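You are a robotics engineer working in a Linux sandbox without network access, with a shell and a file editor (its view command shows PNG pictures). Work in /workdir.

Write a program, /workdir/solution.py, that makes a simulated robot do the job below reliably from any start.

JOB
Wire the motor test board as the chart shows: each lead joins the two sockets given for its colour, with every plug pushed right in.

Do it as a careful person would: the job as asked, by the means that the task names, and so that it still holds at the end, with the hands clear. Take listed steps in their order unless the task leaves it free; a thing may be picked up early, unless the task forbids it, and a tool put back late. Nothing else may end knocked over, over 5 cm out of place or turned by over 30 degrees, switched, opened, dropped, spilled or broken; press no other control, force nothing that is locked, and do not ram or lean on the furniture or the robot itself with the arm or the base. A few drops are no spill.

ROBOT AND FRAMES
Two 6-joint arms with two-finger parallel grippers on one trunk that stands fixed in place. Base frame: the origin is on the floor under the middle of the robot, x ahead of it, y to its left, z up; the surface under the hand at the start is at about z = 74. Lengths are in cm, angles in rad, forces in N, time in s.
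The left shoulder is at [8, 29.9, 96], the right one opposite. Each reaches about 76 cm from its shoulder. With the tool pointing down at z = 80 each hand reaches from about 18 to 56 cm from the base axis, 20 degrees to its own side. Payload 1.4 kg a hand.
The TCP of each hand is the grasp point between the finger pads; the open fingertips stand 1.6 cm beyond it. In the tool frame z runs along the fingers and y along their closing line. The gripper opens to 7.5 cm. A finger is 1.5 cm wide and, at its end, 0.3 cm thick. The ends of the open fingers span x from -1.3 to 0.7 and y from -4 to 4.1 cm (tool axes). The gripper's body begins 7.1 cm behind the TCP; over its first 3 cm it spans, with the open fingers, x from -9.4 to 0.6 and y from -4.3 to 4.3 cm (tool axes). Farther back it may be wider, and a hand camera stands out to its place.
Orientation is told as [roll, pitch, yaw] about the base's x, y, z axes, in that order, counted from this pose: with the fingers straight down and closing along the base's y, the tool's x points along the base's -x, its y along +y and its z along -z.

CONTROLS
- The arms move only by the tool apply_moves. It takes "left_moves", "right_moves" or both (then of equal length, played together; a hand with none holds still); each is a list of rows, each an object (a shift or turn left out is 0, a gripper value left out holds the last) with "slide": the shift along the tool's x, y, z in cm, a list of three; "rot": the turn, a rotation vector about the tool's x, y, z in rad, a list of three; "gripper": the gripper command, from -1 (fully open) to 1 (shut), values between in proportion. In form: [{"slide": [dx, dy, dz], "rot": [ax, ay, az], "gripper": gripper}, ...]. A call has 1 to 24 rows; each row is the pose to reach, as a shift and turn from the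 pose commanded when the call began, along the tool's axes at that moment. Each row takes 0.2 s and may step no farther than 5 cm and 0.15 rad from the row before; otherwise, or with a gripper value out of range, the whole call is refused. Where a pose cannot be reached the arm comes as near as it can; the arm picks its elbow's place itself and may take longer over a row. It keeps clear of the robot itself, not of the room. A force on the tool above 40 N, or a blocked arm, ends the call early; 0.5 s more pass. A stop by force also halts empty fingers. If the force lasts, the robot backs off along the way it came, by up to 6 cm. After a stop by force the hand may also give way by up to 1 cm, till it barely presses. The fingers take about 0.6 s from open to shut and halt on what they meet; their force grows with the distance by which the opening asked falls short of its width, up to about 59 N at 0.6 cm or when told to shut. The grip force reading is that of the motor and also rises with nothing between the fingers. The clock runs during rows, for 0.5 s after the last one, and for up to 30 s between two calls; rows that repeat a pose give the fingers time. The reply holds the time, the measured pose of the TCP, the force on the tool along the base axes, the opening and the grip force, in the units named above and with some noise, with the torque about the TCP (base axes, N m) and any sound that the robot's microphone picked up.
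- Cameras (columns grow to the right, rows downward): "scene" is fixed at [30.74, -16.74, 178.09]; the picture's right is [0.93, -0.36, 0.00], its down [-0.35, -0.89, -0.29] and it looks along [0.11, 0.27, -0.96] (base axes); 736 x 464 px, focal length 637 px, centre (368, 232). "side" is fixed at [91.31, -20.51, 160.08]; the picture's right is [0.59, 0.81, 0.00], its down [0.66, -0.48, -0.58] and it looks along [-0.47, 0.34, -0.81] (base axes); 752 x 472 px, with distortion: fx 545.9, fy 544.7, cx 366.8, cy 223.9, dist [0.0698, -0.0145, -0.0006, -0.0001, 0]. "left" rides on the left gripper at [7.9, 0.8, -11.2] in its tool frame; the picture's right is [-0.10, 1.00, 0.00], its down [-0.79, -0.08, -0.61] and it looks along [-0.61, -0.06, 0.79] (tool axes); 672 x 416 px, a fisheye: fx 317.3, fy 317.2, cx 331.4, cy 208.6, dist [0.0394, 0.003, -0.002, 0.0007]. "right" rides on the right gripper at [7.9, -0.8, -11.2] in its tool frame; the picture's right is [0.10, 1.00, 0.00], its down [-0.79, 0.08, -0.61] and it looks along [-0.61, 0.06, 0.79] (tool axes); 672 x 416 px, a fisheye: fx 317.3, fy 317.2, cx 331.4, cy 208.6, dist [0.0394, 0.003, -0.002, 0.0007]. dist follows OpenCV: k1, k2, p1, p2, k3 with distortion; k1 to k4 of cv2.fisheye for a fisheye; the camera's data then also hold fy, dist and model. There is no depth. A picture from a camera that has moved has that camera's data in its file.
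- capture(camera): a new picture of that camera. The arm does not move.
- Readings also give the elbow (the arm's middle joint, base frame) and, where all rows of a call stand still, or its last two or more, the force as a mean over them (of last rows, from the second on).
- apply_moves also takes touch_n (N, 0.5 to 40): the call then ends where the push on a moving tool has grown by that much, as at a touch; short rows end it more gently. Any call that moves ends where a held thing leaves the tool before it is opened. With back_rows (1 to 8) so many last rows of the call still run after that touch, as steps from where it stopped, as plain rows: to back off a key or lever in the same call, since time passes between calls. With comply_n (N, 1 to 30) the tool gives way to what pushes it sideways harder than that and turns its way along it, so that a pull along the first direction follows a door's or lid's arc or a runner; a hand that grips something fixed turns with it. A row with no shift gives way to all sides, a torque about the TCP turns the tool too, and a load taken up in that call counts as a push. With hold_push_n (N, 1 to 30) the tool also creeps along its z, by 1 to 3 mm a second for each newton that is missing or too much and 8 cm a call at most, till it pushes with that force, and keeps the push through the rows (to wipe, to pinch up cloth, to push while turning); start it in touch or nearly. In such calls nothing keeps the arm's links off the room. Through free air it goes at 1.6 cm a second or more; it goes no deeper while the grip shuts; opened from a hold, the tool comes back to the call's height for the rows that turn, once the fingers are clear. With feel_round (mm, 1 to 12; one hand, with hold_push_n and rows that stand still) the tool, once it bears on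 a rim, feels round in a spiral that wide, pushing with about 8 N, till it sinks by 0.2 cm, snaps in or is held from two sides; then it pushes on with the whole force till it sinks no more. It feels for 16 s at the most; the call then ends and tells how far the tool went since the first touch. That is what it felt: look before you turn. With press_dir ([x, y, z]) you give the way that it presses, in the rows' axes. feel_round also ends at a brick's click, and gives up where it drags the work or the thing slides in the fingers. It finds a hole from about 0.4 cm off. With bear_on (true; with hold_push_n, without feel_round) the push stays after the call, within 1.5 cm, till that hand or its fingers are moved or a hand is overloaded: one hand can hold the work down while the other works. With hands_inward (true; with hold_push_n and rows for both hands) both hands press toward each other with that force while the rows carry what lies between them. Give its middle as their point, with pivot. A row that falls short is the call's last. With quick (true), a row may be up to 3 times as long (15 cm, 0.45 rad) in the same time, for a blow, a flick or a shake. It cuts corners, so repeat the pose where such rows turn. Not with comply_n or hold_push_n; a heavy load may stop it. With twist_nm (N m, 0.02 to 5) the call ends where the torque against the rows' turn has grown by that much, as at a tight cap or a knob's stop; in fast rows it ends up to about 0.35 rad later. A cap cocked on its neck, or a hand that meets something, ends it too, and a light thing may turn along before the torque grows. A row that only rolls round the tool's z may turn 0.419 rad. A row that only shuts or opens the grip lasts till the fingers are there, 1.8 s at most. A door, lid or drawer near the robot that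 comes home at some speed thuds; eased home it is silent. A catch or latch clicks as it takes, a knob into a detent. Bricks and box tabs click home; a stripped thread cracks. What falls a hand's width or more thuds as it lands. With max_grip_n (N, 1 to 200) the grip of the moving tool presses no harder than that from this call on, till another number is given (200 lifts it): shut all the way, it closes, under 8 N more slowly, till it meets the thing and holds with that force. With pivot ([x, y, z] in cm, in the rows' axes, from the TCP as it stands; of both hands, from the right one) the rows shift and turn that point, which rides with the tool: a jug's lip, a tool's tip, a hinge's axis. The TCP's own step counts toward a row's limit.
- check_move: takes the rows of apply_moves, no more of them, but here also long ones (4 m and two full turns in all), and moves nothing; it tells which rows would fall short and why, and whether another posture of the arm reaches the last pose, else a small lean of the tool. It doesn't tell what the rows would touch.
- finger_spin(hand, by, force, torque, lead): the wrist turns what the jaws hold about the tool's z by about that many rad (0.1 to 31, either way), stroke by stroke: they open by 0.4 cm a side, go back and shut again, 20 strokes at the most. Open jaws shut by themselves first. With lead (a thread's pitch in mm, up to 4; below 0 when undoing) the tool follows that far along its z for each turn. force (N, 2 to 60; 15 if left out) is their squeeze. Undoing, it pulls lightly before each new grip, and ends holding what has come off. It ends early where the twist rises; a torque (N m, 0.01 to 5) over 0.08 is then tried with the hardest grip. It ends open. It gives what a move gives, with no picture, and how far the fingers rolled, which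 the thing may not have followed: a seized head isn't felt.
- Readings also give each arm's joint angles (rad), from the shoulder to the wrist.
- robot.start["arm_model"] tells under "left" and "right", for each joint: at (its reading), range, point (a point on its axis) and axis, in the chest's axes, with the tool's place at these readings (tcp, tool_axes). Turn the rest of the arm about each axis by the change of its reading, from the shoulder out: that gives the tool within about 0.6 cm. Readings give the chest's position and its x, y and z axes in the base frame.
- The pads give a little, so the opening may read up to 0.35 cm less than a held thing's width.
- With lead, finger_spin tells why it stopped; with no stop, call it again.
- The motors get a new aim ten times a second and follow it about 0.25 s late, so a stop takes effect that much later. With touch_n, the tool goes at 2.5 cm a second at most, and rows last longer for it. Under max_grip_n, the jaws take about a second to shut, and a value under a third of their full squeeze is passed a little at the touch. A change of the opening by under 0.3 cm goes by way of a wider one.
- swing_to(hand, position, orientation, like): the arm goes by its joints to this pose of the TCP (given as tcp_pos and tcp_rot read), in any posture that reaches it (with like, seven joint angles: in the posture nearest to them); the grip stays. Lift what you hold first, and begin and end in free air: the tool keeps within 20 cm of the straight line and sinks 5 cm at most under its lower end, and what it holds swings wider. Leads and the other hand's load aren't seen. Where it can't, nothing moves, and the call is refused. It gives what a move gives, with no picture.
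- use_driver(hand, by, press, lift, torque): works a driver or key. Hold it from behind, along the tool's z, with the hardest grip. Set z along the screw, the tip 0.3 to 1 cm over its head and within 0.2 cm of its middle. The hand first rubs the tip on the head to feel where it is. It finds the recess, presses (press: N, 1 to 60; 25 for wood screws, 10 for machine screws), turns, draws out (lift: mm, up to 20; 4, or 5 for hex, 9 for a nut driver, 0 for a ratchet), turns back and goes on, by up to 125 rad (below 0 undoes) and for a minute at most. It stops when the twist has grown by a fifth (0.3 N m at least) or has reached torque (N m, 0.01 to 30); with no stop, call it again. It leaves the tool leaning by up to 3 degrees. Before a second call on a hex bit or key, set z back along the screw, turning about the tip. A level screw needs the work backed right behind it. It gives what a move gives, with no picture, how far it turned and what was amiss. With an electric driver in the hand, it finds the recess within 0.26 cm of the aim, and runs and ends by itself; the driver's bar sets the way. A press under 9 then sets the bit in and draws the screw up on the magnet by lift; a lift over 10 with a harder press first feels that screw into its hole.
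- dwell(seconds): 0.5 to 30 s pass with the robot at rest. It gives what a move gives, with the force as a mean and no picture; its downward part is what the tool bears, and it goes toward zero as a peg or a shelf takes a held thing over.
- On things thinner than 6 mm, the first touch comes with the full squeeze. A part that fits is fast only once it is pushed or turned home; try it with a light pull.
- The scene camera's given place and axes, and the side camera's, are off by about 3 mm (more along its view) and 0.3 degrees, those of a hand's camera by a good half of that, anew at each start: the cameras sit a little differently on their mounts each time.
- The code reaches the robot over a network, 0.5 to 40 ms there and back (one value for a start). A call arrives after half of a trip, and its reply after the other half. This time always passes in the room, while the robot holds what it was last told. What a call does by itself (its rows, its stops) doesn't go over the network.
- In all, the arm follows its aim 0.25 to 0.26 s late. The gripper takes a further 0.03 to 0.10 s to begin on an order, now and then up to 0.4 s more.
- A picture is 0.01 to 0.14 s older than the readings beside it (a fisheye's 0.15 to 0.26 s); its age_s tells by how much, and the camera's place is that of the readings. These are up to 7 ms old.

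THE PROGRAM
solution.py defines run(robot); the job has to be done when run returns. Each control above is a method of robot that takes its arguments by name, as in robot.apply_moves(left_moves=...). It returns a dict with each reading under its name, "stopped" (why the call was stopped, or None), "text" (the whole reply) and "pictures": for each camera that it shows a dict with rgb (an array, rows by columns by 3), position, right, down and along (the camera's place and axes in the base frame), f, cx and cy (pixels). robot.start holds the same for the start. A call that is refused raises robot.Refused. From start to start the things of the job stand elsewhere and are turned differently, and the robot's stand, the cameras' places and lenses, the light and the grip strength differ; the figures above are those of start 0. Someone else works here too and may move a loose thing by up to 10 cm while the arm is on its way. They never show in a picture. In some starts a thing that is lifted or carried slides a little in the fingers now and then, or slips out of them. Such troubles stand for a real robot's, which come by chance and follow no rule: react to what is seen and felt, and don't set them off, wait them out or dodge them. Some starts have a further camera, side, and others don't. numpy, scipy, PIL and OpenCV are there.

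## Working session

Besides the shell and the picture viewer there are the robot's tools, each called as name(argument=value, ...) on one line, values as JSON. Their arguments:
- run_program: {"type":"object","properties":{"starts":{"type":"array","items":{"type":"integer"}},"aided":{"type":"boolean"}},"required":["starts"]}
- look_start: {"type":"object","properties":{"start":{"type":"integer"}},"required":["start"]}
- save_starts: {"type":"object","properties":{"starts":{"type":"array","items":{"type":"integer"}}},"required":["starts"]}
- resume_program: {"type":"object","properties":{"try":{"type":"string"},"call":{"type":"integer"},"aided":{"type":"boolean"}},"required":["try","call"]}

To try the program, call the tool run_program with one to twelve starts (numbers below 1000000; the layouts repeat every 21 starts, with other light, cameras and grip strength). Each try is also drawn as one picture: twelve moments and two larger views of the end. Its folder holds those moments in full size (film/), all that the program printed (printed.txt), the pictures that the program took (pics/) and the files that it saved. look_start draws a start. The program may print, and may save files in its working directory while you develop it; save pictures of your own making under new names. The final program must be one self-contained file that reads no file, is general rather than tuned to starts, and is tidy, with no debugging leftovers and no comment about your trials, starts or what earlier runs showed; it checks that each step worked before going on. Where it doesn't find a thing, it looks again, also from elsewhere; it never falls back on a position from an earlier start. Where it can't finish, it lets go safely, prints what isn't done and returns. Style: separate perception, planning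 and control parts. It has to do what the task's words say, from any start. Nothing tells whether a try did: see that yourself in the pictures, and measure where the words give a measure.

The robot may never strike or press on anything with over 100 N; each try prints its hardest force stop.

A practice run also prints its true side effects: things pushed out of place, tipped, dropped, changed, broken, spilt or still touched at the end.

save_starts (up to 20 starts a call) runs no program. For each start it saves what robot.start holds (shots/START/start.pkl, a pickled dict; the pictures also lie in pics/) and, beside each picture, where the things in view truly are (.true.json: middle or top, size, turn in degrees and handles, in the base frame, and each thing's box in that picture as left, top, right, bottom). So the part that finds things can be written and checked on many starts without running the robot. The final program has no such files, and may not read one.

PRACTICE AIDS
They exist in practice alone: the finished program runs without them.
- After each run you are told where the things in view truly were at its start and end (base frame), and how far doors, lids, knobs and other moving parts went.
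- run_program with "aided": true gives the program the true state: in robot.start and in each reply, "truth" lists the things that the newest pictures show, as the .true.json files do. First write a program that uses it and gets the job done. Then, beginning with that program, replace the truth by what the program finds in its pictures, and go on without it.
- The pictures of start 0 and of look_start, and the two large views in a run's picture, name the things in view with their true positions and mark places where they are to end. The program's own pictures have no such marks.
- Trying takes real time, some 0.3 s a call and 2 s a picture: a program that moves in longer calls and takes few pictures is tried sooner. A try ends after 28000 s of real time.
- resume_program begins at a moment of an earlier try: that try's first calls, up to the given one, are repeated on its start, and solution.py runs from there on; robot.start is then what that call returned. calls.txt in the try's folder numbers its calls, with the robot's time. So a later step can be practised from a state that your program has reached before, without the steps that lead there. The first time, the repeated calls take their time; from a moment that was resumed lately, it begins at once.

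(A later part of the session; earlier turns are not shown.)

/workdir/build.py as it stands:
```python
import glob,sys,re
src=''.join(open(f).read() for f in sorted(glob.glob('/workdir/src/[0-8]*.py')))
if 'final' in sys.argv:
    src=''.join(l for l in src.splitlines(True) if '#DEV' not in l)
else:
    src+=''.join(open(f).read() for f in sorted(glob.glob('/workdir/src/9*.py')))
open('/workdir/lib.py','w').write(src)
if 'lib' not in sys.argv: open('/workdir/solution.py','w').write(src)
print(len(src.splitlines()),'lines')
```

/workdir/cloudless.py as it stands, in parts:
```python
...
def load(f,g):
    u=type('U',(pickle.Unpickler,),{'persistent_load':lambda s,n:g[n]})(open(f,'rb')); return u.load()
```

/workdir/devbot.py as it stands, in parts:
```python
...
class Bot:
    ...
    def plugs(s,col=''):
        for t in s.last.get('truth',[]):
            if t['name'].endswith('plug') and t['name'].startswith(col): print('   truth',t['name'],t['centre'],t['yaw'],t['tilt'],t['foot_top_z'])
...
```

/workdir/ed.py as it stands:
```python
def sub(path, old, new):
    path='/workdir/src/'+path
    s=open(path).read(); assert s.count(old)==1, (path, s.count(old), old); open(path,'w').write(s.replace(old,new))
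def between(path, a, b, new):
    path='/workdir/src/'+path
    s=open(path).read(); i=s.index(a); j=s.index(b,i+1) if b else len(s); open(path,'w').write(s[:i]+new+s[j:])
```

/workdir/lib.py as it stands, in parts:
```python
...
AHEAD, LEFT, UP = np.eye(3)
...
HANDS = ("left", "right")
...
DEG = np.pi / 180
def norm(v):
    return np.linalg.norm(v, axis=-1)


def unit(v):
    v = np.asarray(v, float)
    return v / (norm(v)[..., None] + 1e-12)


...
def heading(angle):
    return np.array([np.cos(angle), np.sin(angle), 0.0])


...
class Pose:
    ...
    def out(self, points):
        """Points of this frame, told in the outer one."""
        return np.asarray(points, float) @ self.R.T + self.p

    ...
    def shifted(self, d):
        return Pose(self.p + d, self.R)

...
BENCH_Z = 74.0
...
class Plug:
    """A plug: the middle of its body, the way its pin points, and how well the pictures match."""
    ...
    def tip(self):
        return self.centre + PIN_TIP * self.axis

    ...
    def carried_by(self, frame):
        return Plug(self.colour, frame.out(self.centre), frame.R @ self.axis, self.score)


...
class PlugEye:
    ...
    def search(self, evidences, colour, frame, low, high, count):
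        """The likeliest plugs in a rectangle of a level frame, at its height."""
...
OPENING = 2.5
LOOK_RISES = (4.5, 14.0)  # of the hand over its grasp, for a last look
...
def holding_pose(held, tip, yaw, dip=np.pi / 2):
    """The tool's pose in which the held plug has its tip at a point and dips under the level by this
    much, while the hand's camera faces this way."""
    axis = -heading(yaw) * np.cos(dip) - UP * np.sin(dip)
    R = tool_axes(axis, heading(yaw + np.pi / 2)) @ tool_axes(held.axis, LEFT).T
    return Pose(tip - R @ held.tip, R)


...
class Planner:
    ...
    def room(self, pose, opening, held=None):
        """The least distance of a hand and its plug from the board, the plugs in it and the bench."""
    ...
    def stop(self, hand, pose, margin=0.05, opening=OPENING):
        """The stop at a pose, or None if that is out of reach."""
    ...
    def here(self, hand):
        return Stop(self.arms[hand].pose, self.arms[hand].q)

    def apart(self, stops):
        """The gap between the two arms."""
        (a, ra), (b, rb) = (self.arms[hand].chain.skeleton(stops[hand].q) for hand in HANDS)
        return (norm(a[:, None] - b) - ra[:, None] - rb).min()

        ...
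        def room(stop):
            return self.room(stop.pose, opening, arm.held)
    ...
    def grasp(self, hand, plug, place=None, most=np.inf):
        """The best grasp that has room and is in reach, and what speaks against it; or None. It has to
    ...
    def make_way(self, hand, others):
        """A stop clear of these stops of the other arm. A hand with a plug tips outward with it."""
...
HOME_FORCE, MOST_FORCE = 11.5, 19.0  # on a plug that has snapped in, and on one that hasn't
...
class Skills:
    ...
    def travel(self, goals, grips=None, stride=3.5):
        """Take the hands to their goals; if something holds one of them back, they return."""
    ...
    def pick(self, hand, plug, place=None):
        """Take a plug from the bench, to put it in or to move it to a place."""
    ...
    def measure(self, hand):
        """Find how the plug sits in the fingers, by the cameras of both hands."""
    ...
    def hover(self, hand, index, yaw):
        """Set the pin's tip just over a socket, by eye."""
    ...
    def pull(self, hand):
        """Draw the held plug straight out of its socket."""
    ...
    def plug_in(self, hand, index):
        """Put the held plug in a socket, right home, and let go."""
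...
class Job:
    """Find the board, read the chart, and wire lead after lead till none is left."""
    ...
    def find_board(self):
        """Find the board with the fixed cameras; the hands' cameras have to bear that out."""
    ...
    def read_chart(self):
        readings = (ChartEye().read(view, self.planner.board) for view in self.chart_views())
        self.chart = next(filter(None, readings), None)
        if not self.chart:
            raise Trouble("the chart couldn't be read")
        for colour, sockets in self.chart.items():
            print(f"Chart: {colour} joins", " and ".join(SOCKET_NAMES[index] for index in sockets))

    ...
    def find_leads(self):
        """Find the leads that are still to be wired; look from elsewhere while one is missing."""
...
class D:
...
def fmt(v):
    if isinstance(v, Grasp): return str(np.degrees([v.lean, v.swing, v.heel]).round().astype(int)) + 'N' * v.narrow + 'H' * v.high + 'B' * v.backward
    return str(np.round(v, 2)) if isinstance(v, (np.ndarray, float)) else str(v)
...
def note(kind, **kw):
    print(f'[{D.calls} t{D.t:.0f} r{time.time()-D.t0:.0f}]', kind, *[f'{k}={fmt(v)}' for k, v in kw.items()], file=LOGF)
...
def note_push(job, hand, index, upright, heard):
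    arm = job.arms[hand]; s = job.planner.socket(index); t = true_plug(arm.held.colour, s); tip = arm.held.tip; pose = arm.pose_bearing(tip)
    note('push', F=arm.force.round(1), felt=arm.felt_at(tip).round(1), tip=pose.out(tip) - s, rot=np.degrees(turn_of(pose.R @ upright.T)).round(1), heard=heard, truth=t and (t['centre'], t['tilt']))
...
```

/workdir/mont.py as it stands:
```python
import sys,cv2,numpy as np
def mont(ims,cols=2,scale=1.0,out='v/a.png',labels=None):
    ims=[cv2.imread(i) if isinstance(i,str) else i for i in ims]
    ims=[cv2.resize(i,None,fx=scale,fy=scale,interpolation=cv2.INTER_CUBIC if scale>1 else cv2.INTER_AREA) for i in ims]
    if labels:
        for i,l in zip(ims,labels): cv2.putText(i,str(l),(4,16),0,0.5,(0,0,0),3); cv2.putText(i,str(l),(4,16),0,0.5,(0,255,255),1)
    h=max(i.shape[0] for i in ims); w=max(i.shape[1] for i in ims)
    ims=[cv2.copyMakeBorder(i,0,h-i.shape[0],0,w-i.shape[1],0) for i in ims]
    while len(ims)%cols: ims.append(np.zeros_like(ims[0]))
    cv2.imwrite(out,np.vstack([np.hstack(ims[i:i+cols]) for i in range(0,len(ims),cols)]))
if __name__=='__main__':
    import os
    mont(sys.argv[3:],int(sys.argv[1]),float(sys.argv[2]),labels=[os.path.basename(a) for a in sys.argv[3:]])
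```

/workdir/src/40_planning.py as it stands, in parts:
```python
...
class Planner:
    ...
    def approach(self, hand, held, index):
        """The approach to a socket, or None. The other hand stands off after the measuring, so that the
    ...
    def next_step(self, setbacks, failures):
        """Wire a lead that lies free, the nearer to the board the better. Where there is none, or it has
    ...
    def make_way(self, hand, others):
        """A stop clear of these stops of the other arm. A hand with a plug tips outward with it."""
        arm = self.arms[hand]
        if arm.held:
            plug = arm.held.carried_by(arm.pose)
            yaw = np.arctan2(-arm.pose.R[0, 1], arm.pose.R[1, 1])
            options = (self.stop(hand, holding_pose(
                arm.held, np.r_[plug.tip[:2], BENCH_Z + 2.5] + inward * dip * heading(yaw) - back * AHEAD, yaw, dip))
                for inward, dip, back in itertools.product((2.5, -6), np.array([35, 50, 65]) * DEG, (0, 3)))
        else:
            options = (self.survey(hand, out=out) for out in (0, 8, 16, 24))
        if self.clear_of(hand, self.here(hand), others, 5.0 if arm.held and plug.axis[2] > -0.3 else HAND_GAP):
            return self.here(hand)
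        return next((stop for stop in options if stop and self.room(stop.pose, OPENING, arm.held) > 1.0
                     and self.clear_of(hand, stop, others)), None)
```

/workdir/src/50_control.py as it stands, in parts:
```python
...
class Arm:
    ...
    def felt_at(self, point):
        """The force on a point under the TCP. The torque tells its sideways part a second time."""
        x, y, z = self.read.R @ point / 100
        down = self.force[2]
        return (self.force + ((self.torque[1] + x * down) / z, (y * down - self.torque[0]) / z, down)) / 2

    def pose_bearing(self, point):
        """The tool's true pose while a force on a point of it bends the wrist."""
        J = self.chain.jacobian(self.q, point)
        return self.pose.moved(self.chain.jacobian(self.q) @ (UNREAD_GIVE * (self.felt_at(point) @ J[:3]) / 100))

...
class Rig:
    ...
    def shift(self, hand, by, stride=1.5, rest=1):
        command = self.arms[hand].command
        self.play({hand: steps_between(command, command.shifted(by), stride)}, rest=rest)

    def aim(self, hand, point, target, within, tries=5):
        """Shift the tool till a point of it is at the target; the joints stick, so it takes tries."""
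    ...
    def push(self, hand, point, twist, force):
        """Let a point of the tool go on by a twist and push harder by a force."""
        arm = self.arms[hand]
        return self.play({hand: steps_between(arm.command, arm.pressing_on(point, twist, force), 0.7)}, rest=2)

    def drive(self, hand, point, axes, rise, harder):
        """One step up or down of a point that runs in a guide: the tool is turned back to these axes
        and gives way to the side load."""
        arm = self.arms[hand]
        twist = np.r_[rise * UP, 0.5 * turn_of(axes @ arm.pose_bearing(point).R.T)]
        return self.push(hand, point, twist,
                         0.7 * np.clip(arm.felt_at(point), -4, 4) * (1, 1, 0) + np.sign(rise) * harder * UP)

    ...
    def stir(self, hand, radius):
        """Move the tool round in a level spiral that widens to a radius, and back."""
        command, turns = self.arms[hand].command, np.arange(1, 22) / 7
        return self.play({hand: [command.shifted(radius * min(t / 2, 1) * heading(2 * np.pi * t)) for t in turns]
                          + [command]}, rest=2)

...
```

```bash
cd /workdir; cat cloudless.py devutil.py; ls runs/024_start75/
```

```text
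"""Pickle objects whose classes live in a module that can't be imported."""
import pickle
NAMES={'Job','Rig','Arm','Chain','Calibration','Pose','Planner','Plug','Stop','Grasp','Lead','Skills','Sight'}
class P(pickle.Pickler):
    def persistent_id(s,o): return o.__name__ if isinstance(o,type) and o.__name__ in NAMES else None
def dump(o,f): P(open(f,'wb')).dump(o)
def load(f,g):
    u=type('U',(pickle.Unpickler,),{'persistent_load':lambda s,n:g[n]})(open(f,'rb')); return u.load()
import sys; sys.path.insert(0,'/workdir')
from lib import *
import pickle,time,json,glob,os
from mont import mont
np.set_printoptions(precision=3,suppress=True,linewidth=200)
def loadpic(png):
    j=json.load(open(png[:-4]+'.json')); j['rgb']=cv2.imread(png)[...,::-1]; return j
def hide_own(view,pic,tool,opening):
    for s in (1,-1):
        f=finger_points(opening,s)
        for k in range(0,len(f)-4,4): view.hide(tool.out(f[k:k+8]))
    view.hide(tool.out(list(itertools.product((-9.4,0.7),(-5.5,5.5),(-7.1,-10)))))
def readpose(d,h): return Pose(d[h+'_tcp_pos'],Rotation.from_euler('xyz',d[h+'_tcp_rot']).as_matrix()@TOOL_DOWN)
def bgr(v): return np.ascontiguousarray(v.rgb[...,::-1])
def trueplugs(things):
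    "colour, body centre, axis"
    out=[]
    for t in things:
        if t['name'].endswith(' plug'):
            c=t['name'].split()[0]; p=np.array(t['centre']); L=[u for u in things if u['name']==c+' test lead']
            a=None
            if L:
                C=np.array(L[0]['corners']); e=C[np.argmin(np.abs(norm(C-p)-2.5))]
                if abs(norm(e-p)-2.5)<.3: a=unit(p-e)
            out.append((c,p-(0.4*a if a is not None else 0),a))
    return out
def shot(s):
    d=pickle.load(open(f'/workdir/shots/{s}/start.pkl','rb')); th={}
    for f in glob.glob(f'/workdir/shots/{s}/pics/*.true.json'):
        for t in json.load(open(f))['things']: th[(t['name'],tuple(t['centre']))]=t
    return d,list(th.values())
def fixedviews():
    for s,(bp,vs,tp) in pickle.load(open('/workdir/v/fixed.pkl','rb')).items():
        V={}
        for c,(pic,p,R,hid) in vs.items():
            v=View(pic); v.pose=Pose(p,R); v.hidden=hid; V[c]=v
        yield s,Pose(bp,np.eye(3)),V,tp
class FakeArm: pass
def looks(run):
    "each look of a run: dict with view (as fixed), hand, arms, truth"
    d=glob.glob(f'/workdir/runs/{run}*')[0]; L=pickle.load(open(d+'/log.pkl','rb'))
    files=[f for f in sorted(glob.glob(d+'/pics/*.png'),key=lambda f:int(os.path.basename(f).split('_')[0])) if not os.path.basename(f).startswith('000')]
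    caps=[e[1] for e in L if e[0]=='call' and e[2]=='capture']; fn=dict(zip(caps,files[-len(caps):] if len(files)>len(caps) else files)); out={}
    for e in L:
        if e[0]=='look' and e[1] in fn:
            _,n,hand,pose,fixed,arms,seated,board,truth=e; A={}
            for h,(p,R,o,held,q,rp,rR) in arms.items():
                a=FakeArm(); a.pose=Pose(p,R); a.opening=o; a.held=held and Plug(*held); a.q=q; a.read=Pose(rp,rR); A[h]=a
            out[n]=dict(n=n,file=fn[n],hand=hand,pose=Pose(*pose),fixed=fixed,arms=A,seated=seated,board=Pose(*board),truth=truth)
    return L,out
def viewof(k,margin=3,arms=None):
    v=View(loadpic(k['file'])).at(k['pose']); r=FakeArm(); r.arms=arms or k['arms']
    return v if margin is None else Rig.hide_hands(r,v,k['hand'],margin)
def draw_outline(plug,k=4,w=45,h=65):
    eyes,fr=plug.dev; ims=[]
    for e in eyes:
        c=e.view.project(fr.out([.5,0,0])).astype(int); im=bgr(e.view).copy(); im[e.view.hidden]=im[e.view.hidden]*.8+(40,0,0)
        im=cv2.copyMakeBorder(im,h,h,w,w,0)[max(c[1],0):c[1]+2*h,max(c[0],0):c[0]+2*w]; im=cv2.resize((255*(im/255)**.7).astype(np.uint8),None,fx=k,fy=k,interpolation=cv2.INTER_CUBIC)
        for u in e.view.project(fr.out(e.points.reshape(-1,3))): cv2.circle(im,tuple(((u-c+(w,h)+.5)*k-.5).round().astype(int).tolist()),1,(255,0,255),-1)
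        ims.append(im)
    return ims
calls.txt
ck_138.pkl
ck_204.pkl
ck_218.pkl
ck_248.pkl
ck_268.pkl
ck_282.pkl
ck_300.pkl
ck_322.pkl
ck_389.pkl
ck_455.pkl
ck_6.pkl
ck_71.pkl
film
film.png
log.pkl
notes.txt
pics
printed.txt
solution.py
```

```bash
cd /workdir; cat > /tmp/p3.py <<'E'
import sys; sys.path.insert(0,'/workdir')
from devutil import *
import lib, cloudless
for ck in (218,248,282):
    _,_,job=cloudless.load(f'/workdir/runs/024_start75/ck_{ck}.pkl',vars(lib)); P=job.planner
    plug=P.leads['red'].plugs[1]; g,_=P.grasp('right',plug); print(fmt(g),plug.centre, P.arms['left'].pose.p)
    low,*stops=(P.stop('right',g.pose(plug).shifted(r*UP),opening=g.opening) for r in (0,*LOOK_RISES)); print(low and 1,[bool(s) for s in stops])
    print([P.apart({'left':P.here('left'),'right':s}) for s in [low]+stops if s])
    w=P.make_way('left',[low,stops[0]]); print(w and w.pose.p)
    arm=P.arms['left']; pl=arm.held.carried_by(arm.pose); yaw=np.arctan2(-arm.pose.R[0,1],arm.pose.R[1,1]); print(np.degrees(yaw))
    for inward,dip,back in itertools.product((2.5,-6),np.array([35,50,65])*DEG,(0,3,-3)):
        pose=holding_pose(arm.held,np.r_[pl.tip[:2],BENCH_Z+2.5]+inward*dip*heading(yaw)-back*AHEAD,yaw,dip); s=P.stop('left',pose)
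        print('  ',inward,round(dip/DEG),back,s and (round(P.room(s.pose,OPENING,arm.held),1),round(P.apart({'left':s,'right':low}),1),round(P.apart({'left':s,'right':stops[0]}),1)))
E
python3 /tmp/p3.py 2>&1 | sed 's/np.float64//g' | head -70
```

```text
[ 30 -10  -8] [23.412 -5.891 74.77 ] [19.079 29.629 78.23 ]
1 [True, False]
[(-3.3275495190610993), (-2.8688394265461152)]
None
-62.6696485386861
   2.5 35 0 None
   2.5 35 3 None
   2.5 35 -3 ((4.5), (3.3), (3.8))
   2.5 50 0 None
   2.5 50 3 None
   2.5 50 -3 ((4.5), (5.8), (5.8))
   2.5 65 0 None
   2.5 65 3 None
   2.5 65 -3 None
   -6 35 0 None
   -6 35 3 None
   -6 35 -3 None
   -6 50 0 None
   -6 50 3 None
   -6 50 -3 None
   -6 65 0 None
   -6 65 3 None
   -6 65 -3 None
[ 30 -10   0] [23.057 -5.501 74.691] [19.241 29.925 78.484]
1 [True, False]
[(-2.250035050113514), (-1.608503798022534)]
None
-69.92804449721116
   2.5 35 0 None
   2.5 35 3 None
   2.5 35 -3 ((4.5), (2.7), (3.3))
   2.5 50 0 None
   2.5 50 3 None
   2.5 50 -3 ((4.5), (5.3), (5.2))
   2.5 65 0 None
   2.5 65 3 None
   2.5 65 -3 None
   -6 35 0 None
   -6 35 3 None
   -6 35 -3 None
   -6 50 0 None
   -6 50 3 None
   -6 50 -3 None
   -6 65 0 None
   -6 65 3 None
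   -6 65 -3 None
[30  0  0] [26.098 -6.036 74.657] [19.133 29.067 78.211]
1 [True, False]
[(-6.225289831127662), (-5.397742310943901)]
None
-70.48319035253871
   2.5 35 0 None
   2.5 35 3 None
   2.5 35 -3 ((4.5), (3.4), (3.7))
   2.5 50 0 None
   2.5 50 3 None
   2.5 50 -3 ((4.5), (6.0), (6.0))
   2.5 65 0 None
   2.5 65 3 None
   2.5 65 -3 None
   -6 35 0 None
   -6 35 3 None
   -6 35 -3 None
   -6 50 0 None
   -6 50 3 None
   -6 50 -3 None
   -6 65 0 None
   -6 65 3 None
   -6 65 -3 None
```

```bash
cd /workdir; python3 - <<'E'
from ed import *
sub('40_planning.py','np.array([35, 50, 65]) * DEG, (0, 3)))','np.array([35, 50, 65]) * DEG, (0, 3, -3, -6)))')
E
cat > mode.txt <<'E'
def pressB(self, hand, index):
    arm, rig, socket = self.arms[hand], self.rig, self.planner.socket(index)
    upright, tip, heard = arm.pose.R, arm.held.tip, ""
    slides, rim_stirs, stuck_stirs = 2, [0.45, 0.8], [0.25]
    def lack(): return socket - arm.pose_bearing(tip).out(tip)
    self.in_socket[hand] = index
    rig.shift(hand, -0.5 * UP, stride=0.3, rest=2)
    for _ in range(24):
        felt, snapped = arm.felt_at(tip), "snap" in heard
        side, force = felt * (1, 1, 0), felt[2]
        note_push(self, hand, index, upright, heard)
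        on_rim = not snapped and force > 2.5 and lack()[2] < (0.6 if force > 7 else 0.3)
        if on_rim and slides and norm(side) > 0.65 * force:
            slides -= 1; note('slide')
            rig.push(hand, tip, np.r_[0.12 * unit(side), 0, 0, 0], felt - 3.0 * UP)
        elif on_rim and rim_stirs:
            note('stir')
            rig.push(hand, tip, np.r_[lack() * (1, 1, 0) - 0.15 * heading(self.yaws[index]), 0, 0, 0], 0.75 * (felt - 3.5 * UP))
            before = lack()[2]
            heard += rig.stir(hand, rim_stirs.pop(0))
            if lack()[2] > before + 0.2: rim_stirs = []
        elif force > (HOME_FORCE if snapped else 9.0 if on_rim else MOST_FORCE): break
        elif force > HOME_FORCE + 2.5 and stuck_stirs: heard += rig.stir(hand, stuck_stirs.pop())
        else: heard += rig.drive(hand, tip, upright, -0.2, 0.7 + 0.08 * force)
        if lack()[2] > 0.7: return True
    return False
def pressC(self, hand, index):
    arm, rig, socket = self.arms[hand], self.rig, self.planner.socket(index)
    upright, tip, heard, yaw = arm.pose.R, arm.held.tip, "", self.yaws[index]
    def at(): return arm.pose_bearing(tip).out(tip) - socket
    spots = [r * heading(yaw + np.pi + a) for r, n in ((0.28, 5), (0.55, 8)) for a in np.arange(n) * 2 * np.pi / n]
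    self.in_socket[hand] = index; spot = np.zeros(3); slides = 3
    while True:
        rig.shift(hand, -0.45 * UP, stride=0.3, rest=2)
        for _ in range(8):
            felt = arm.felt_at(tip); side, force = felt * (1, 1, 0), felt[2]
            note_push(self, hand, index, upright, heard)
            if at()[2] < -0.6: return True
            if force > 3.0 and -at()[2] < (0.6 if force > 7 else 0.3): break
            rig.drive(hand, tip, upright, -0.2, 0.7 + 0.08 * force)
        if slides and norm(side) > 0.65 * force and at()[2] < 0.06:
            slides -= 1; spot = spot + 0.2 * unit(side); note('slope', spot=spot)
        elif spots: spot = spots.pop(0); note('peck', spot=spot)
        else: return False
        rig.push(hand, tip, np.r_[0.35 * UP, 0, 0, 0], felt)
        rig.aim(hand, tip, socket + spot + 0.2 * UP, 0.09, 4)
job = Job(spy); job.find_board(); job.read_chart(); job.find_leads()
step = job.planner.next_step(job.setbacks, job.failures); S = job.skills
for hand, plug in step.picks.items(): S.pick(hand, plug); col = plug.colour
S.resting.clear()
k = int(os.path.basename(os.getcwd()).split('start')[1]) % 2
hand = HANDS[k]; index = job.chart[col][k]
if k: S.plug_in('left', job.chart[col][0])
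arm = job.arms[hand]; n = 0
for r, a in [(0.25, 0), (0.25, 90), (0.25, 180), (0.25, 270), (0.25, 45), (0.45, 0), (0.45, 110), (0.45, 200), (0.45, 300)]:
    ap = S.approach(hand, arm.held, index); S.travel(ap.measuring, stride=2.5); S.measure(hand)
    ap = S.approach(hand, arm.held, index); S.travel(ap.plugging, stride=2.5); S.yaws[index] = ap.yaw
    good = arm.held; off = r * heading(a * DEG)
    for name, f in (('B', pressB), ('C', pressC)):
        arm.held = Plug(good.colour, good.centre - arm.pose.R.T @ off, good.axis)
        S.hover(hand, index, ap.yaw); c0 = D.calls; t0 = D.t
        ok = f(S, hand, index); note('TRIAL', v=name, off=(r, a), ok=ok, calls=D.calls - c0, t=D.t - t0)
        S.pull(hand)
    arm.held = good
E
python3 build.py
```

```text
2166 lines
```

run_program(starts=[71,74,43,40], aided=true)

```text
start 71: the program ran to its end; ended at 676 s after 556 calls; force stops 0; side effects: rig black lead b is still touched; picture: runs/025_start71/film.png
truly, at the start (base frame, cm): blue test lead middle [19.0, 8.5, 74.3]; blue plug middle [18.2, 27.5, 74.6], turned -86.0 degrees; blue plug middle [19.6, -10.5, 74.6], turned -146.0 degrees; red test lead middle [23.3, 5.9, 74.3]; red plug middle [23.7, 24.9, 74.6], turned -3.0 degrees; red plug middle [22.8, -13.0, 74.6], turned -164.0 degrees; black test lead middle [28.9, 10.9, 74.4]; black plug middle [27.5, 29.8, 74.6], turned 8.0 degrees; black plug middle [32.2, -7.7, 74.6], turned 108.0 degrees; yellow test lead middle [30.6, 1.4, 74.3]; yellow plug middle [33.3, 20.2, 74.6], turned 81.0 degrees; yellow plug middle [27.8, -17.3, 74.6], turned 147.0 degrees; green test lead middle [33.1, 10.1, 74.3]; green plug middle [31.0, 29.0, 74.6], turned 71.0 degrees; green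 plug middle [35.0, -8.8, 74.6], turned -42.0 degrees; toggle switch middle [50.5, 6.5, 79.3], turned to -18.0 degrees (shut -18.0, open 18.0)
truly, at the end (base frame, cm): blue test lead middle [19.0, 8.5, 74.3]; blue plug middle [18.2, 27.5, 74.6], turned -86.0 degrees; blue plug middle [19.6, -10.5, 74.6], turned -146.0 degrees; red test lead middle [23.3, 5.9, 74.3]; red plug middle [23.7, 24.9, 74.6], turned -3.0 degrees; red plug middle [22.8, -13.0, 74.6], turned -164.0 degrees; black test lead middle [44.7, 4.8, 90.4]; black plug middle [44.5, 14.0, 79.1], turned 179.0 degrees; black plug middle [45.3, -4.5, 83.3], turned -1.0 degrees; yellow test lead middle [30.8, 1.5, 74.3]; yellow plug middle [33.3, 20.4, 74.6], turned 81.0 degrees; yellow plug middle [27.8, -17.2, 74.6], turned 106.0 degrees; green test lead middle [33.1, 10.1, 74.3]; green plug middle [31.0, 29.0, 74.6], turned 73.0 degrees; green plug middle [35.0, -8.8, 74.6], turned -86.0 degrees; toggle switch middle [50.5, 6.5, 79.3], turned to -18.0 degrees (shut -18.0, open 18.0)
truly, parts that move: toggle switch turns from -18 (shut) to 18 (open) degrees: -18 at the start, -18 to -18 on the way, -18 at the end
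Chart: red joins FUSE IN and BATTERY +
Chart: yellow joins FUSE OUT and SWITCH IN
Chart: green joins SWITCH OUT and METER +
Chart: blue joins MOTOR + and METER -
Chart: black joins BATTERY - and MOTOR -

start 74: the program ran to its end; ended at 606 s after 494 calls; force stops 0; side effects: rig green lead a is still touched; rig green lead b is still touched; rig green lead is still touched; picture: runs/025_start74/film.png
truly, at the start (base frame, cm): blue test lead middle [19.5, 3.6, 74.3]; blue plug middle [19.3, 22.6, 74.6], turned -161.0 degrees; blue plug middle [19.5, -15.4, 74.6], turned -117.0 degrees; red test lead middle [29.8, 2.7, 74.4]; red plug middle [21.5, 19.5, 74.6], turned 123.0 degrees; red plug middle [34.6, -15.6, 74.6], turned 13.0 degrees; black test lead middle [26.9, 14.4, 74.3]; black plug middle [24.7, 33.2, 74.6], turned 76.0 degrees; black plug middle [28.5, -4.6, 74.6], turned 95.0 degrees; yellow test lead middle [31.1, 4.8, 74.4]; yellow plug middle [30.7, 23.6, 74.6], turned 24.0 degrees; yellow plug middle [30.6, -14.1, 74.6], turned -176.0 degrees; green test lead middle [37.8, 13.9, 74.3]; green plug middle [38.0, 32.9, 74.6], turned -63.0 degrees; green plug middle [37.3, -5.1, 74.6], turned -93.0 degrees; toggle switch middle [50.5, 11.5, 79.3], turned to -18.0 degrees (shut -18.0, open 18.0)
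truly, at the end (base frame, cm): blue test lead middle [19.5, 3.6, 74.3]; blue plug middle [19.3, 22.6, 74.6], turned -161.0 degrees; blue plug middle [19.5, -15.4, 74.6], turned -117.0 degrees; red test lead middle [29.8, 2.7, 74.4]; red plug middle [21.5, 19.5, 74.6], turned 123.0 degrees; red plug middle [34.6, -15.6, 74.6], turned 13.0 degrees; black test lead middle [26.9, 14.4, 74.3]; black plug middle [24.7, 33.2, 74.6], turned 76.0 degrees; black plug middle [28.5, -4.6, 74.6], turned 95.0 degrees; yellow test lead middle [31.1, 4.8, 74.4]; yellow plug middle [30.7, 23.6, 74.6], turned 24.0 degrees; yellow plug middle [30.6, -14.1, 74.6], turned -176.0 degrees; green test lead middle [39.1, 3.5, 95.1]; green plug middle [45.1, 9.2, 82.6], turned -180.0 degrees; green plug middle [32.3, -8.6, 92.3], turned 108.0 degrees; toggle switch middle [50.5, 11.5, 79.3], turned to -18.0 degrees (shut -18.0, open 18.0)
truly, parts that move: toggle switch turns from -18 (shut) to 18 (open) degrees: -18 at the start, -18 to -18 on the way, -18 at the end; brown mailer left inner wall turns from 90 (shut) to 0 (open) degrees: 0 at the start, 0 to 0 on the way, 0 at the end
Chart: red joins FUSE IN and BATTERY +
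Chart: yellow joins FUSE OUT and SWITCH IN
Chart: green joins SWITCH OUT and METER +
Chart: blue joins MOTOR + and METER -
Chart: black joins BATTERY - and MOTOR -

start 43: the program ran to its end; ended at 704 s after 577 calls; force stops 0; side effects: rig green lead b is still touched; picture: runs/025_start43/film.png
truly, at the start (base frame, cm): blue test lead middle [38.8, -6.4, 74.3]; blue plug middle [39.5, 12.6, 74.6], turned -90.0 degrees; blue plug middle [38.0, -25.4, 74.6], turned -150.0 degrees; red test lead middle [27.6, -3.4, 74.3]; red plug middle [27.6, 15.6, 74.6], turned -2.0 degrees; red plug middle [27.3, -22.4, 74.6], turned -163.0 degrees; black test lead middle [32.1, 1.1, 74.3]; black plug middle [32.7, 20.1, 74.6], turned -64.0 degrees; black plug middle [31.2, -17.8, 74.6], turned -94.0 degrees; yellow test lead middle [36.9, 3.1, 74.3]; yellow plug middle [37.5, 22.1, 74.6], turned 14.0 degrees; yellow plug middle [36.1, -15.9, 74.6], turned 169.0 degrees; green test lead middle [40.6, 2.1, 74.3]; green plug middle [41.4, 21.1, 74.6], turned -65.0 degrees; green plug middle [39.5, -16.8, 74.6], turned -95.0 degrees; toggle switch middle [55.5, 1.5, 79.3], turned to -18.0 degrees (shut -18.0, open 18.0)
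truly, at the end (base frame, cm): blue test lead middle [38.9, -6.4, 74.3]; blue plug middle [39.5, 12.6, 74.6], turned -115.0 degrees; blue plug middle [37.9, -25.4, 74.6], turned -149.0 degrees; red test lead middle [27.6, -3.4, 74.3]; red plug middle [27.6, 15.6, 74.6], turned -2.0 degrees; red plug middle [27.3, -22.4, 74.6], turned -163.0 degrees; black test lead middle [32.1, 1.1, 74.3]; black plug middle [32.7, 20.1, 74.6], turned -64.0 degrees; black plug middle [31.2, -17.8, 74.6], turned -94.0 degrees; yellow test lead middle [36.9, 3.1, 74.3]; yellow plug middle [37.5, 22.1, 74.6], turned 14.0 degrees; yellow plug middle [36.1, -15.9, 74.6], turned 169.0 degrees; green test lead middle [51.2, -7.5, 90.7]; green plug middle [49.5, -0.6, 79.1], turned 180.0 degrees; green plug middle [50.2, -15.2, 83.0], turned 0.0 degrees; toggle switch middle [55.5, 1.5, 79.3], turned to -18.0 degrees (shut -18.0, open 18.0)
truly, parts that move: toggle switch turns from -18 (shut) to 18 (open) degrees: -18 at the start, -18 to -18 on the way, -18 at the end; brown mailer left inner wall turns from 90 (shut) to 0 (open) degrees: 0 at the start, 0 to 0 on the way, 0 at the end
Chart: red joins FUSE IN and BATTERY +
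Chart: yellow joins FUSE OUT and SWITCH IN
Chart: green joins SWITCH OUT and METER +
Chart: blue joins MOTOR + and METER -
Chart: black joins BATTERY - and MOTOR -

start 40: the program ran to its end; ended at 688 s after 552 calls; force stops 0; side effects: rig green lead a is still touched; rig green lead b is still touched; rig green lead is still touched; picture: runs/025_start40/film.png
truly, at the start (base frame, cm): blue test lead middle [24.4, 5.0, 74.3]; blue plug middle [24.0, 24.0, 74.6], turned -87.0 degrees; blue plug middle [24.6, -14.0, 74.6], turned -147.0 degrees; red test lead middle [28.1, 5.3, 74.3]; red plug middle [27.2, 24.3, 74.6], turned 1.0 degrees; red plug middle [28.8, -13.6, 74.6], turned -160.0 degrees; black test lead middle [31.6, 6.1, 74.3]; black plug middle [31.0, 25.1, 74.6], turned -60.0 degrees; black plug middle [32.0, -12.9, 74.6], turned -90.0 degrees; yellow test lead middle [35.2, 6.4, 74.3]; yellow plug middle [34.4, 25.4, 74.6], turned 22.0 degrees; yellow plug middle [35.8, -12.6, 74.6], turned 171.0 degrees; green test lead middle [41.7, -2.0, 74.3]; green plug middle [40.8, 17.0, 74.6], turned -59.0 degrees; green plug middle [42.5, -21.0, 74.6], turned -89.0 degrees; toggle switch middle [55.5, 1.5, 79.3], turned to -18.0 degrees (shut -18.0, open 18.0)
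truly, at the end (base frame, cm): blue test lead middle [24.4, 5.0, 74.3]; blue plug middle [24.0, 24.0, 74.6], turned -87.0 degrees; blue plug middle [24.6, -14.0, 74.6], turned -147.0 degrees; red test lead middle [28.1, 5.3, 74.3]; red plug middle [27.2, 24.3, 74.6], turned 1.0 degrees; red plug middle [28.8, -13.6, 74.6], turned -160.0 degrees; black test lead middle [31.6, 6.1, 74.3]; black plug middle [31.0, 25.1, 74.6], turned -60.0 degrees; black plug middle [32.0, -12.9, 74.6], turned -90.0 degrees; yellow test lead middle [35.2, 6.4, 74.3]; yellow plug middle [34.4, 25.4, 74.6], turned 22.0 degrees; yellow plug middle [35.8, -12.6, 74.6], turned 171.0 degrees; green test lead middle [43.2, -7.5, 95.0]; green plug middle [50.0, -1.0, 82.8], turned -180.0 degrees; green plug middle [37.4, -18.4, 92.2], turned 108.0 degrees; toggle switch middle [55.5, 1.5, 79.3], turned to -18.0 degrees (shut -18.0, open 18.0)
truly, parts that move: toggle switch turns from -18 (shut) to 18 (open) degrees: -18 at the start, -18 to -18 on the way, -18 at the end; brown mailer left inner wall turns from 90 (shut) to 0 (open) degrees: 0 at the start, 0 to 0 on the way, 0 at the end
Chart: red joins FUSE IN and BATTERY +
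Chart: yellow joins FUSE OUT and SWITCH IN
Chart: green joins SWITCH OUT and METER +
Chart: blue joins MOTOR + and METER -
Chart: black joins BATTERY - and MOTOR -
```

```bash
cd /workdir; cat > trials.py <<'E'
import sys,glob,re
for d in sorted(glob.glob('/workdir/runs/'+sys.argv[1]+'*')):
    print(d.split('/')[-1]); ev=''; F=0; row=[]
    for l in open(d+'/notes.txt'):
        if ' tip ' in l[:30]: ev=''; F=0; tip=re.search(r'truth=\(\[([^\]]*)\]',l)
        if ' push ' in l:
            t=re.search(r'truth=\(\[([^\]]*)\]',l); f=[float(x) for x in re.search(r'F=\[([^\]]*)\]',l).group(1).split()]; F=max(F,sum(x*x for x in f)**.5)
        for k,c in (('] slide','s'),('] stir','O'),('] slope','s'),('] peck','.')):
            if k in l: ev+=c
        if 'TRIAL' in l:
            m=re.search(r'v=(\S+) off=(\(.*\)) ok=(\w+) calls=(\d+) t=(\S+)',l)
            row.append(f"{m[1]} {'ok ' if m[3]=='True' else 'NO '}{ev:10s} c{m[4]:3s} F{F:.0f} z{t[1].split(',')[2] if t else '?'}")
            if len(row)==int(sys.argv[2]): print('  ',m[2].ljust(12),' | '.join(row)); row=[]
E
python3 trials.py 025 2
```

```text
025_start40
   (0.25, 0)    B ok s          c5   F5 z 80.2 | C ok .          c10  F7 z 80.1
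   (0.25, 90)   B ok sOO        c11  F6 z 80.1 | C ok ..s.s....  c48  F6 z 79.8
   (0.25, 180)  B ok            c5   F4 z 80.2 | C ok            c5   F4 z 80.0
   (0.25, 270)  B ok s          c6   F5 z 80.0 | C ok s          c10  F5 z 79.8
   (0.25, 45)   B ok O          c8   F6 z 80.2 | C ok ....s..s.  c47  F7 z 79.8
   (0.45, 0)    B ok O          c7   F5 z 79.9 | C ok ......     c33  F7 z 79.9
   (0.45, 110)  B NO sOO        c9   F10 z 80.7 | C ok s...       c23  F4 z 79.8
   (0.45, 200)  B NO sOO        c10  F11 z 80.7 | C ok ....       c25  F8 z 79.8
   (0.45, 300)  B ok O          c5   F5 z 80.0 | C ok .s.s...    c40  F6 z 80.0
025_start43
   (0.25, 0)    B ok O          c7   F4 z 80.2 | C ok .          c10  F9 z 79.8
   (0.25, 90)   B ok O          c9   F5 z 80.0 | C ok .          c9   F7 z 80.0
   (0.25, 180)  B ok            c5   F4 z 80.2 | C ok            c5   F4 z 79.9
   (0.25, 270)  B NO sOO        c9   F12 z 80.7 | C ok s...ss..   c43  F9 z 79.7
   (0.25, 45)   B ok sO         c9   F6 z 80.1 | C ok .          c10  F6 z 80.0
   (0.45, 0)    B ok OO         c10  F6 z 80.0 | C ok .          c8   F3 z 80.0
   (0.45, 110)  B ok OO         c12  F6 z 80.1 | C ok ...ss....s. c62  F7 z 79.9
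   (0.45, 200)  B ok            c5   F4 z 80.2 | C ok .s..       c27  F8 z 80.1
   (0.45, 300)  B NO sOO        c9   F15 z 80.7 | C ok ..s...s    c39  F8 z 80.1
025_start71
   (0.25, 0)    B ok sO         c8   F6 z 79.9 | C ok .          c9   F8 z 80.0
   (0.25, 90)   B ok sO         c10  F7 z 79.9 | C ok .          c9   F6 z 79.8
   (0.25, 180)  B ok            c5   F4 z 80.0 | C ok            c6   F4 z 79.9
   (0.25, 270)  B ok s          c7   F5 z 79.8 | C ok ....s.     c31  F7 z 79.9
   (0.25, 45)   B ok s          c5   F8 z 80.2 | C ok .s         c14  F7 z 80.0
   (0.45, 0)    B ok O          c7   F6 z 79.9 | C ok s......    c32  F6 z 79.9
   (0.45, 110)  B ok O          c8   F5 z 80.0 | C ok ..s......  c46  F7 z 79.9
   (0.45, 200)  B NO OO         c10  F13 z 80.6 | C ok            c5   F3 z 79.9
   (0.45, 300)  B NO OO         c10  F10 z 80.7 | C ok .........s.... c66  F9 z 79.8
025_start74
   (0.25, 0)    B ok s          c5   F4 z 80.2 | C ok s.         c16  F7 z 80.0
   (0.25, 90)   B NO sOO        c9   F12 z 80.7 | C ok ..         c16  F8 z 80.0
   (0.25, 180)  B ok            c5   F3 z 80.2 | C ok            c5   F3 z 80.0
   (0.25, 270)  B ok OO         c11  F6 z 80.1 | C ok ..s..      c29  F6 z 79.8
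   (0.25, 45)   B ok s          c6   F4 z 80.2 | C ok s..        c17  F5 z 79.9
   (0.45, 0)    B ok ssO        c10  F13 z 80.1 | C ok s.         c13  F7 z 80.1
   (0.45, 110)  B NO OO         c10  F19 z 80.7 | C ok ..         c16  F6 z 80.1
   (0.45, 200)  B NO OO         c9   F10 z 80.7 | C ok ...        c21  F5 z 80.0
   (0.45, 300)  B ok O          c8   F8 z 80.1 | C ok .ss....    c37  F10 z 79.9
```

```bash
cd /workdir; python3 - <<'E'
import glob,re,numpy as np,collections
S={'71':(44.5,-5.2),'74':(44.5,9.4),'43':(49.5,-15.6),'40':(49.5,-0.6)}
rows=[]
for d in sorted(glob.glob('runs/025*')):
    s=np.array(S[d[-2:]]); last=None
    for l in open(d+'/notes.txt'):
        if ' push ' in l: last=l
        if '] slope' in l or '] peck' in l:
            t=np.array(eval(re.search(r'truth=\((\[[^\]]*\])',last).group(1))); f=np.array(re.search(r'felt=\[([^\]]*)\]',last).group(1).split(),float); e=np.array(re.search(r'tip=\[([^\]]*)\]',last).group(1).split(),float)
            rows.append((*(t[:2]-s).round(1),t[2],f[0]/f[2],f[1]/f[2],e[2]))
R=np.array(rows); G=collections.defaultdict(list)
for r in R: G[(r[0]+0,r[1]+0)].append(r)
ys=np.arange(-.5,.51,.1).round(1); xs=np.arange(-.5,.61,.1).round(1)
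print('fail count / mean Fx/Fz, Fy/Fz ; rows dx, cols dy',ys)
for x in xs: print(f'{x+0:5.1f}',' '.join((f"{len(G[(x+0,y+0)]):2d}:{np.mean([r[3] for r in G[(x+0,y+0)]]):+.1f},{np.mean([r[4] for r in G[(x+0,y+0)]]):+.1f}" if G.get((x+0,y+0)) else '      .     ') for y in ys))
near=np.hypot(R[:,0],R[:,1])<.32
print(len(R),near.sum(),R[near,5].mean(),R[near,5].std(),R[~near,5].mean(),R[~near,5].std(), R[~near,3].mean(),R[~near,3].std(),R[~near,4].std())
E
```

```text
fail count / mean Fx/Fz, Fy/Fz ; rows dx, cols dy [-0.5 -0.4 -0.3 -0.2 -0.1 -0.   0.1  0.2  0.3  0.4  0.5]
 -0.5       .            .            .            .            .            .            .            .            .       2:-0.5,+0.0       .     
 -0.4       .            .       1:-0.5,+0.2  1:-0.6,-0.1       .            .       3:-0.6,-0.1       .            .       1:-0.3,-0.0  2:-0.4,+0.1
 -0.3       .       2:-0.4,+0.0  2:-0.5,+0.1  1:-0.4,+0.1       .       1:-0.6,-0.1       .       1:-0.2,-0.1  2:-0.3,+0.1  2:-0.6,+0.0  1:-0.6,-0.1
 -0.2       .       1:-0.5,-0.2  1:-0.5,-0.1  1:-0.4,-0.1  1:-0.5,+0.0       .            .       1:-0.6,-0.1  1:-0.6,-0.1       .            .     
 -0.1  2:-0.5,+0.0  2:-0.5,-0.1       .       2:-0.5,-0.1       .            .            .       1:-0.4,+0.0  4:-0.6,+0.3       .       1:-0.4,+0.3
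  0.0  2:-0.5,-0.1       .       1:-0.6,+0.2  2:-0.5,+0.1       .       1:-0.9,-0.2       .            .       3:-0.4,-0.1  1:-0.8,-0.1       .     
  0.1       .       1:-0.7,+0.1  1:-0.6,+0.1  2:-0.7,+0.2  2:-0.8,-0.3  1:-0.8,+0.4       .            .            .       1:-0.5,+0.1       .     
  0.2       .       1:-0.4,+0.0  1:-0.6,-0.0  1:-0.4,-0.2       .       1:-0.6,-0.2  2:-0.6,+0.0  2:-0.6,+0.2  1:+0.0,-0.2  2:-0.5,-0.1       .     
  0.3       .       1:-0.7,-0.1  2:-0.7,-0.1  2:-0.5,-0.2       .       3:-0.6,+0.1  1:-0.4,+0.0  2:-0.7,+0.2  2:-0.5,-0.1  2:-0.6,-0.0       .     
  0.4       .       2:-0.3,+0.0  2:-0.3,+0.0       .            .       2:-0.5,+0.1  1:-0.5,-0.2       .            .            .            .     
  0.5       .       1:-0.5,-0.1  1:-0.6,+0.0  1:-0.3,-0.1       .            .       1:-0.6,+0.2  1:-0.4,-0.2       .       1:-0.4,+0.2  1:-0.7,+0.2
  0.6  1:-0.6,-0.2       .       2:-0.4,-0.3  1:-0.5,+0.0       .       4:-0.5,-0.1       .            .            .            .            .     
141 34 -0.04147058823529412 0.06283181813573609 -0.011588785046728974 0.04851340565689479 -0.502618811735869 0.13791025069090115 0.15859112977898154
```

```bash
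cd /workdir; grep -B6 "SEAT 4 yellow\|SEAT 2 red" runs/024_start74/notes.txt | cut -c1-170; grep -h SEAT runs/0{19,2}*/notes.txt | grep -o "[0-9.]*\], [0-9]*)" | sort | uniq -c; python3 - <<'E'
import pickle
L=pickle.load(open('/workdir/runs/024_start74/log.pkl','rb'))
t=[e for e in L if e[0]=='look'][-1][-1]
for u in t[:6]: print(u)
E
```

```text
[137 t193 r300] push F=[-0.2  1.7  7.8] felt=[0.8 1.2 7.8] tip=[ 0.37  0.13 -0.9 ] rot=[ 0.5 -0.3  0.1] heard= truth=([44.7, 13.6, 79.8], 4)
[138 t194 r301] push F=[-1.9 -0.3  9.6] felt=[-0.3 -0.3  9.6] tip=[ 0.36  0.01 -1.05] rot=[ 0.1 -0.5 -0.2] heard= truth=([44.7, 13.6, 79.7], 4)
[139 t196 r303] push F=[-2.6 -1.8 10.8] felt=[ 0.  -1.3 10.8] tip=[ 0.36 -0.07 -1.15] rot=[-0.3 -0.4 -0.1] heard= truth=([44.7, 13.6, 79.6], 4)
[140 t197 r304] push F=[-3.6 -0.5 15.7] felt=[-1.4  0.5 15.7] tip=[ 0.42 -0.02 -1.28] rot=[-0.7 -0.6 -0.3] heard= truth=([44.6, 13.6, 79.5], 4)
[141 t202 r309] push F=[-2.7  0.5 13.8] felt=[-0.1  1.2 13.8] tip=[ 0.46  0.05 -1.5 ] rot=[-0.3 -0.2 -0.1] heard=snap truth=([44.7, 13.6, 79.2], 4)
[144 t206 r314] push F=[-0.7  2.7  1.8] felt=[0.7 1.2 1.8] tip=[ 0.32  0.06 -1.33] rot=[-0.4 -0.2 -0.1] heard=snap truth=([44.6, 13.6, 79.2], 4)
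[146 t209 r316] SEAT 4 yellow truth=([44.5, 13.6, 79.2], 1)
--
[203 t289 r435] push F=[0.  1.9 7.4] felt=[-0.1  1.4  7.4] tip=[ 0.02  0.32 -0.93] rot=[ 0.4 -0.4 -0.1] heard= truth=([44.6, 23.3, 79.7], 3)
[204 t290 r436] push F=[-2.  -3.1  8.3] felt=[-0.1 -1.4  8.3] tip=[ 0.04  0.15 -1.07] rot=[-0.4 -0.1 -0.1] heard= truth=([44.6, 23.3, 79.7], 3)
[205 t292 r437] push F=[-2.1 -1.9 11.7] felt=[-0.5 -0.3 11.7] tip=[ 0.18  0.21 -1.13] rot=[-0.3 -0.3 -0.2] heard= truth=([44.6, 23.3, 79.6], 3)
[206 t293 r439] push F=[-1.  -0.4 13. ] felt=[ 0.5  0.8 13. ] tip=[ 0.19  0.24 -1.22] rot=[ 0.  -0.6 -0.2] heard= truth=([44.6, 23.3, 79.5], 3)
[207 t294 r440] push F=[-0.2 -0.4 11.9] felt=[ 2.1  0.4 11.9] tip=[ 0.2   0.1  -1.54] rot=[ 0.1 -0.2 -0.2] heard=snap truth=([44.6, 23.2, 79.2], 3)
[210 t299 r445] push F=[-0.7  1.4  1.4] felt=[0.1 1.1 1.4] tip=[ 0.09  0.13 -1.35] rot=[-0.1 -0.3 -0.1] heard=snap truth=([44.6, 23.3, 79.2], 3)
[212 t302 r448] SEAT 2 red truth=([44.5, 23.2, 79.2], 1)
     39 79.1], 0)
     52 79.1], 1)
      2 79.2], 1)
{'name': 'blue test lead', 'centre': [45.7, -3.1, 89.0], 'corners': [[44.5, 4.0, 82.1], [44.5, -9.8, 82.1], [45.9, -9.7, 87.1], [45.1, 3.7, 86.8]], 'top_z': 94.7}
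{'name': 'blue plug', 'centre': [44.5, 4.0, 79.1], 'size': [1.2, 1.2, 5.4], 'yaw': -180.0, 'tilt': 0, 'foot_top_z': [76.4, 81.8]}
{'name': 'blue plug', 'centre': [44.5, -9.8, 79.1], 'size': [1.2, 1.2, 5.4], 'yaw': 0.0, 'tilt': 0, 'foot_top_z': [76.4, 81.8]}
{'name': 'red test lead', 'centre': [46.1, 27.9, 89.2], 'corners': [[44.5, 32.8, 82.1], [44.5, 23.2, 82.2], [47.5, 23.5, 92.2], [46.0, 32.9, 91.1]], 'top_z': 95.1}
{'name': 'red plug', 'centre': [44.5, 32.8, 79.1], 'size': [1.2, 1.2, 5.4], 'yaw': 180.0, 'tilt': 0, 'foot_top_z': [76.4, 81.8]}
{'name': 'red plug', 'centre': [44.5, 23.2, 79.2], 'size': [1.2, 1.2, 5.4], 'yaw': 21.0, 'tilt': 1, 'foot_top_z': [76.5, 81.9]}
```

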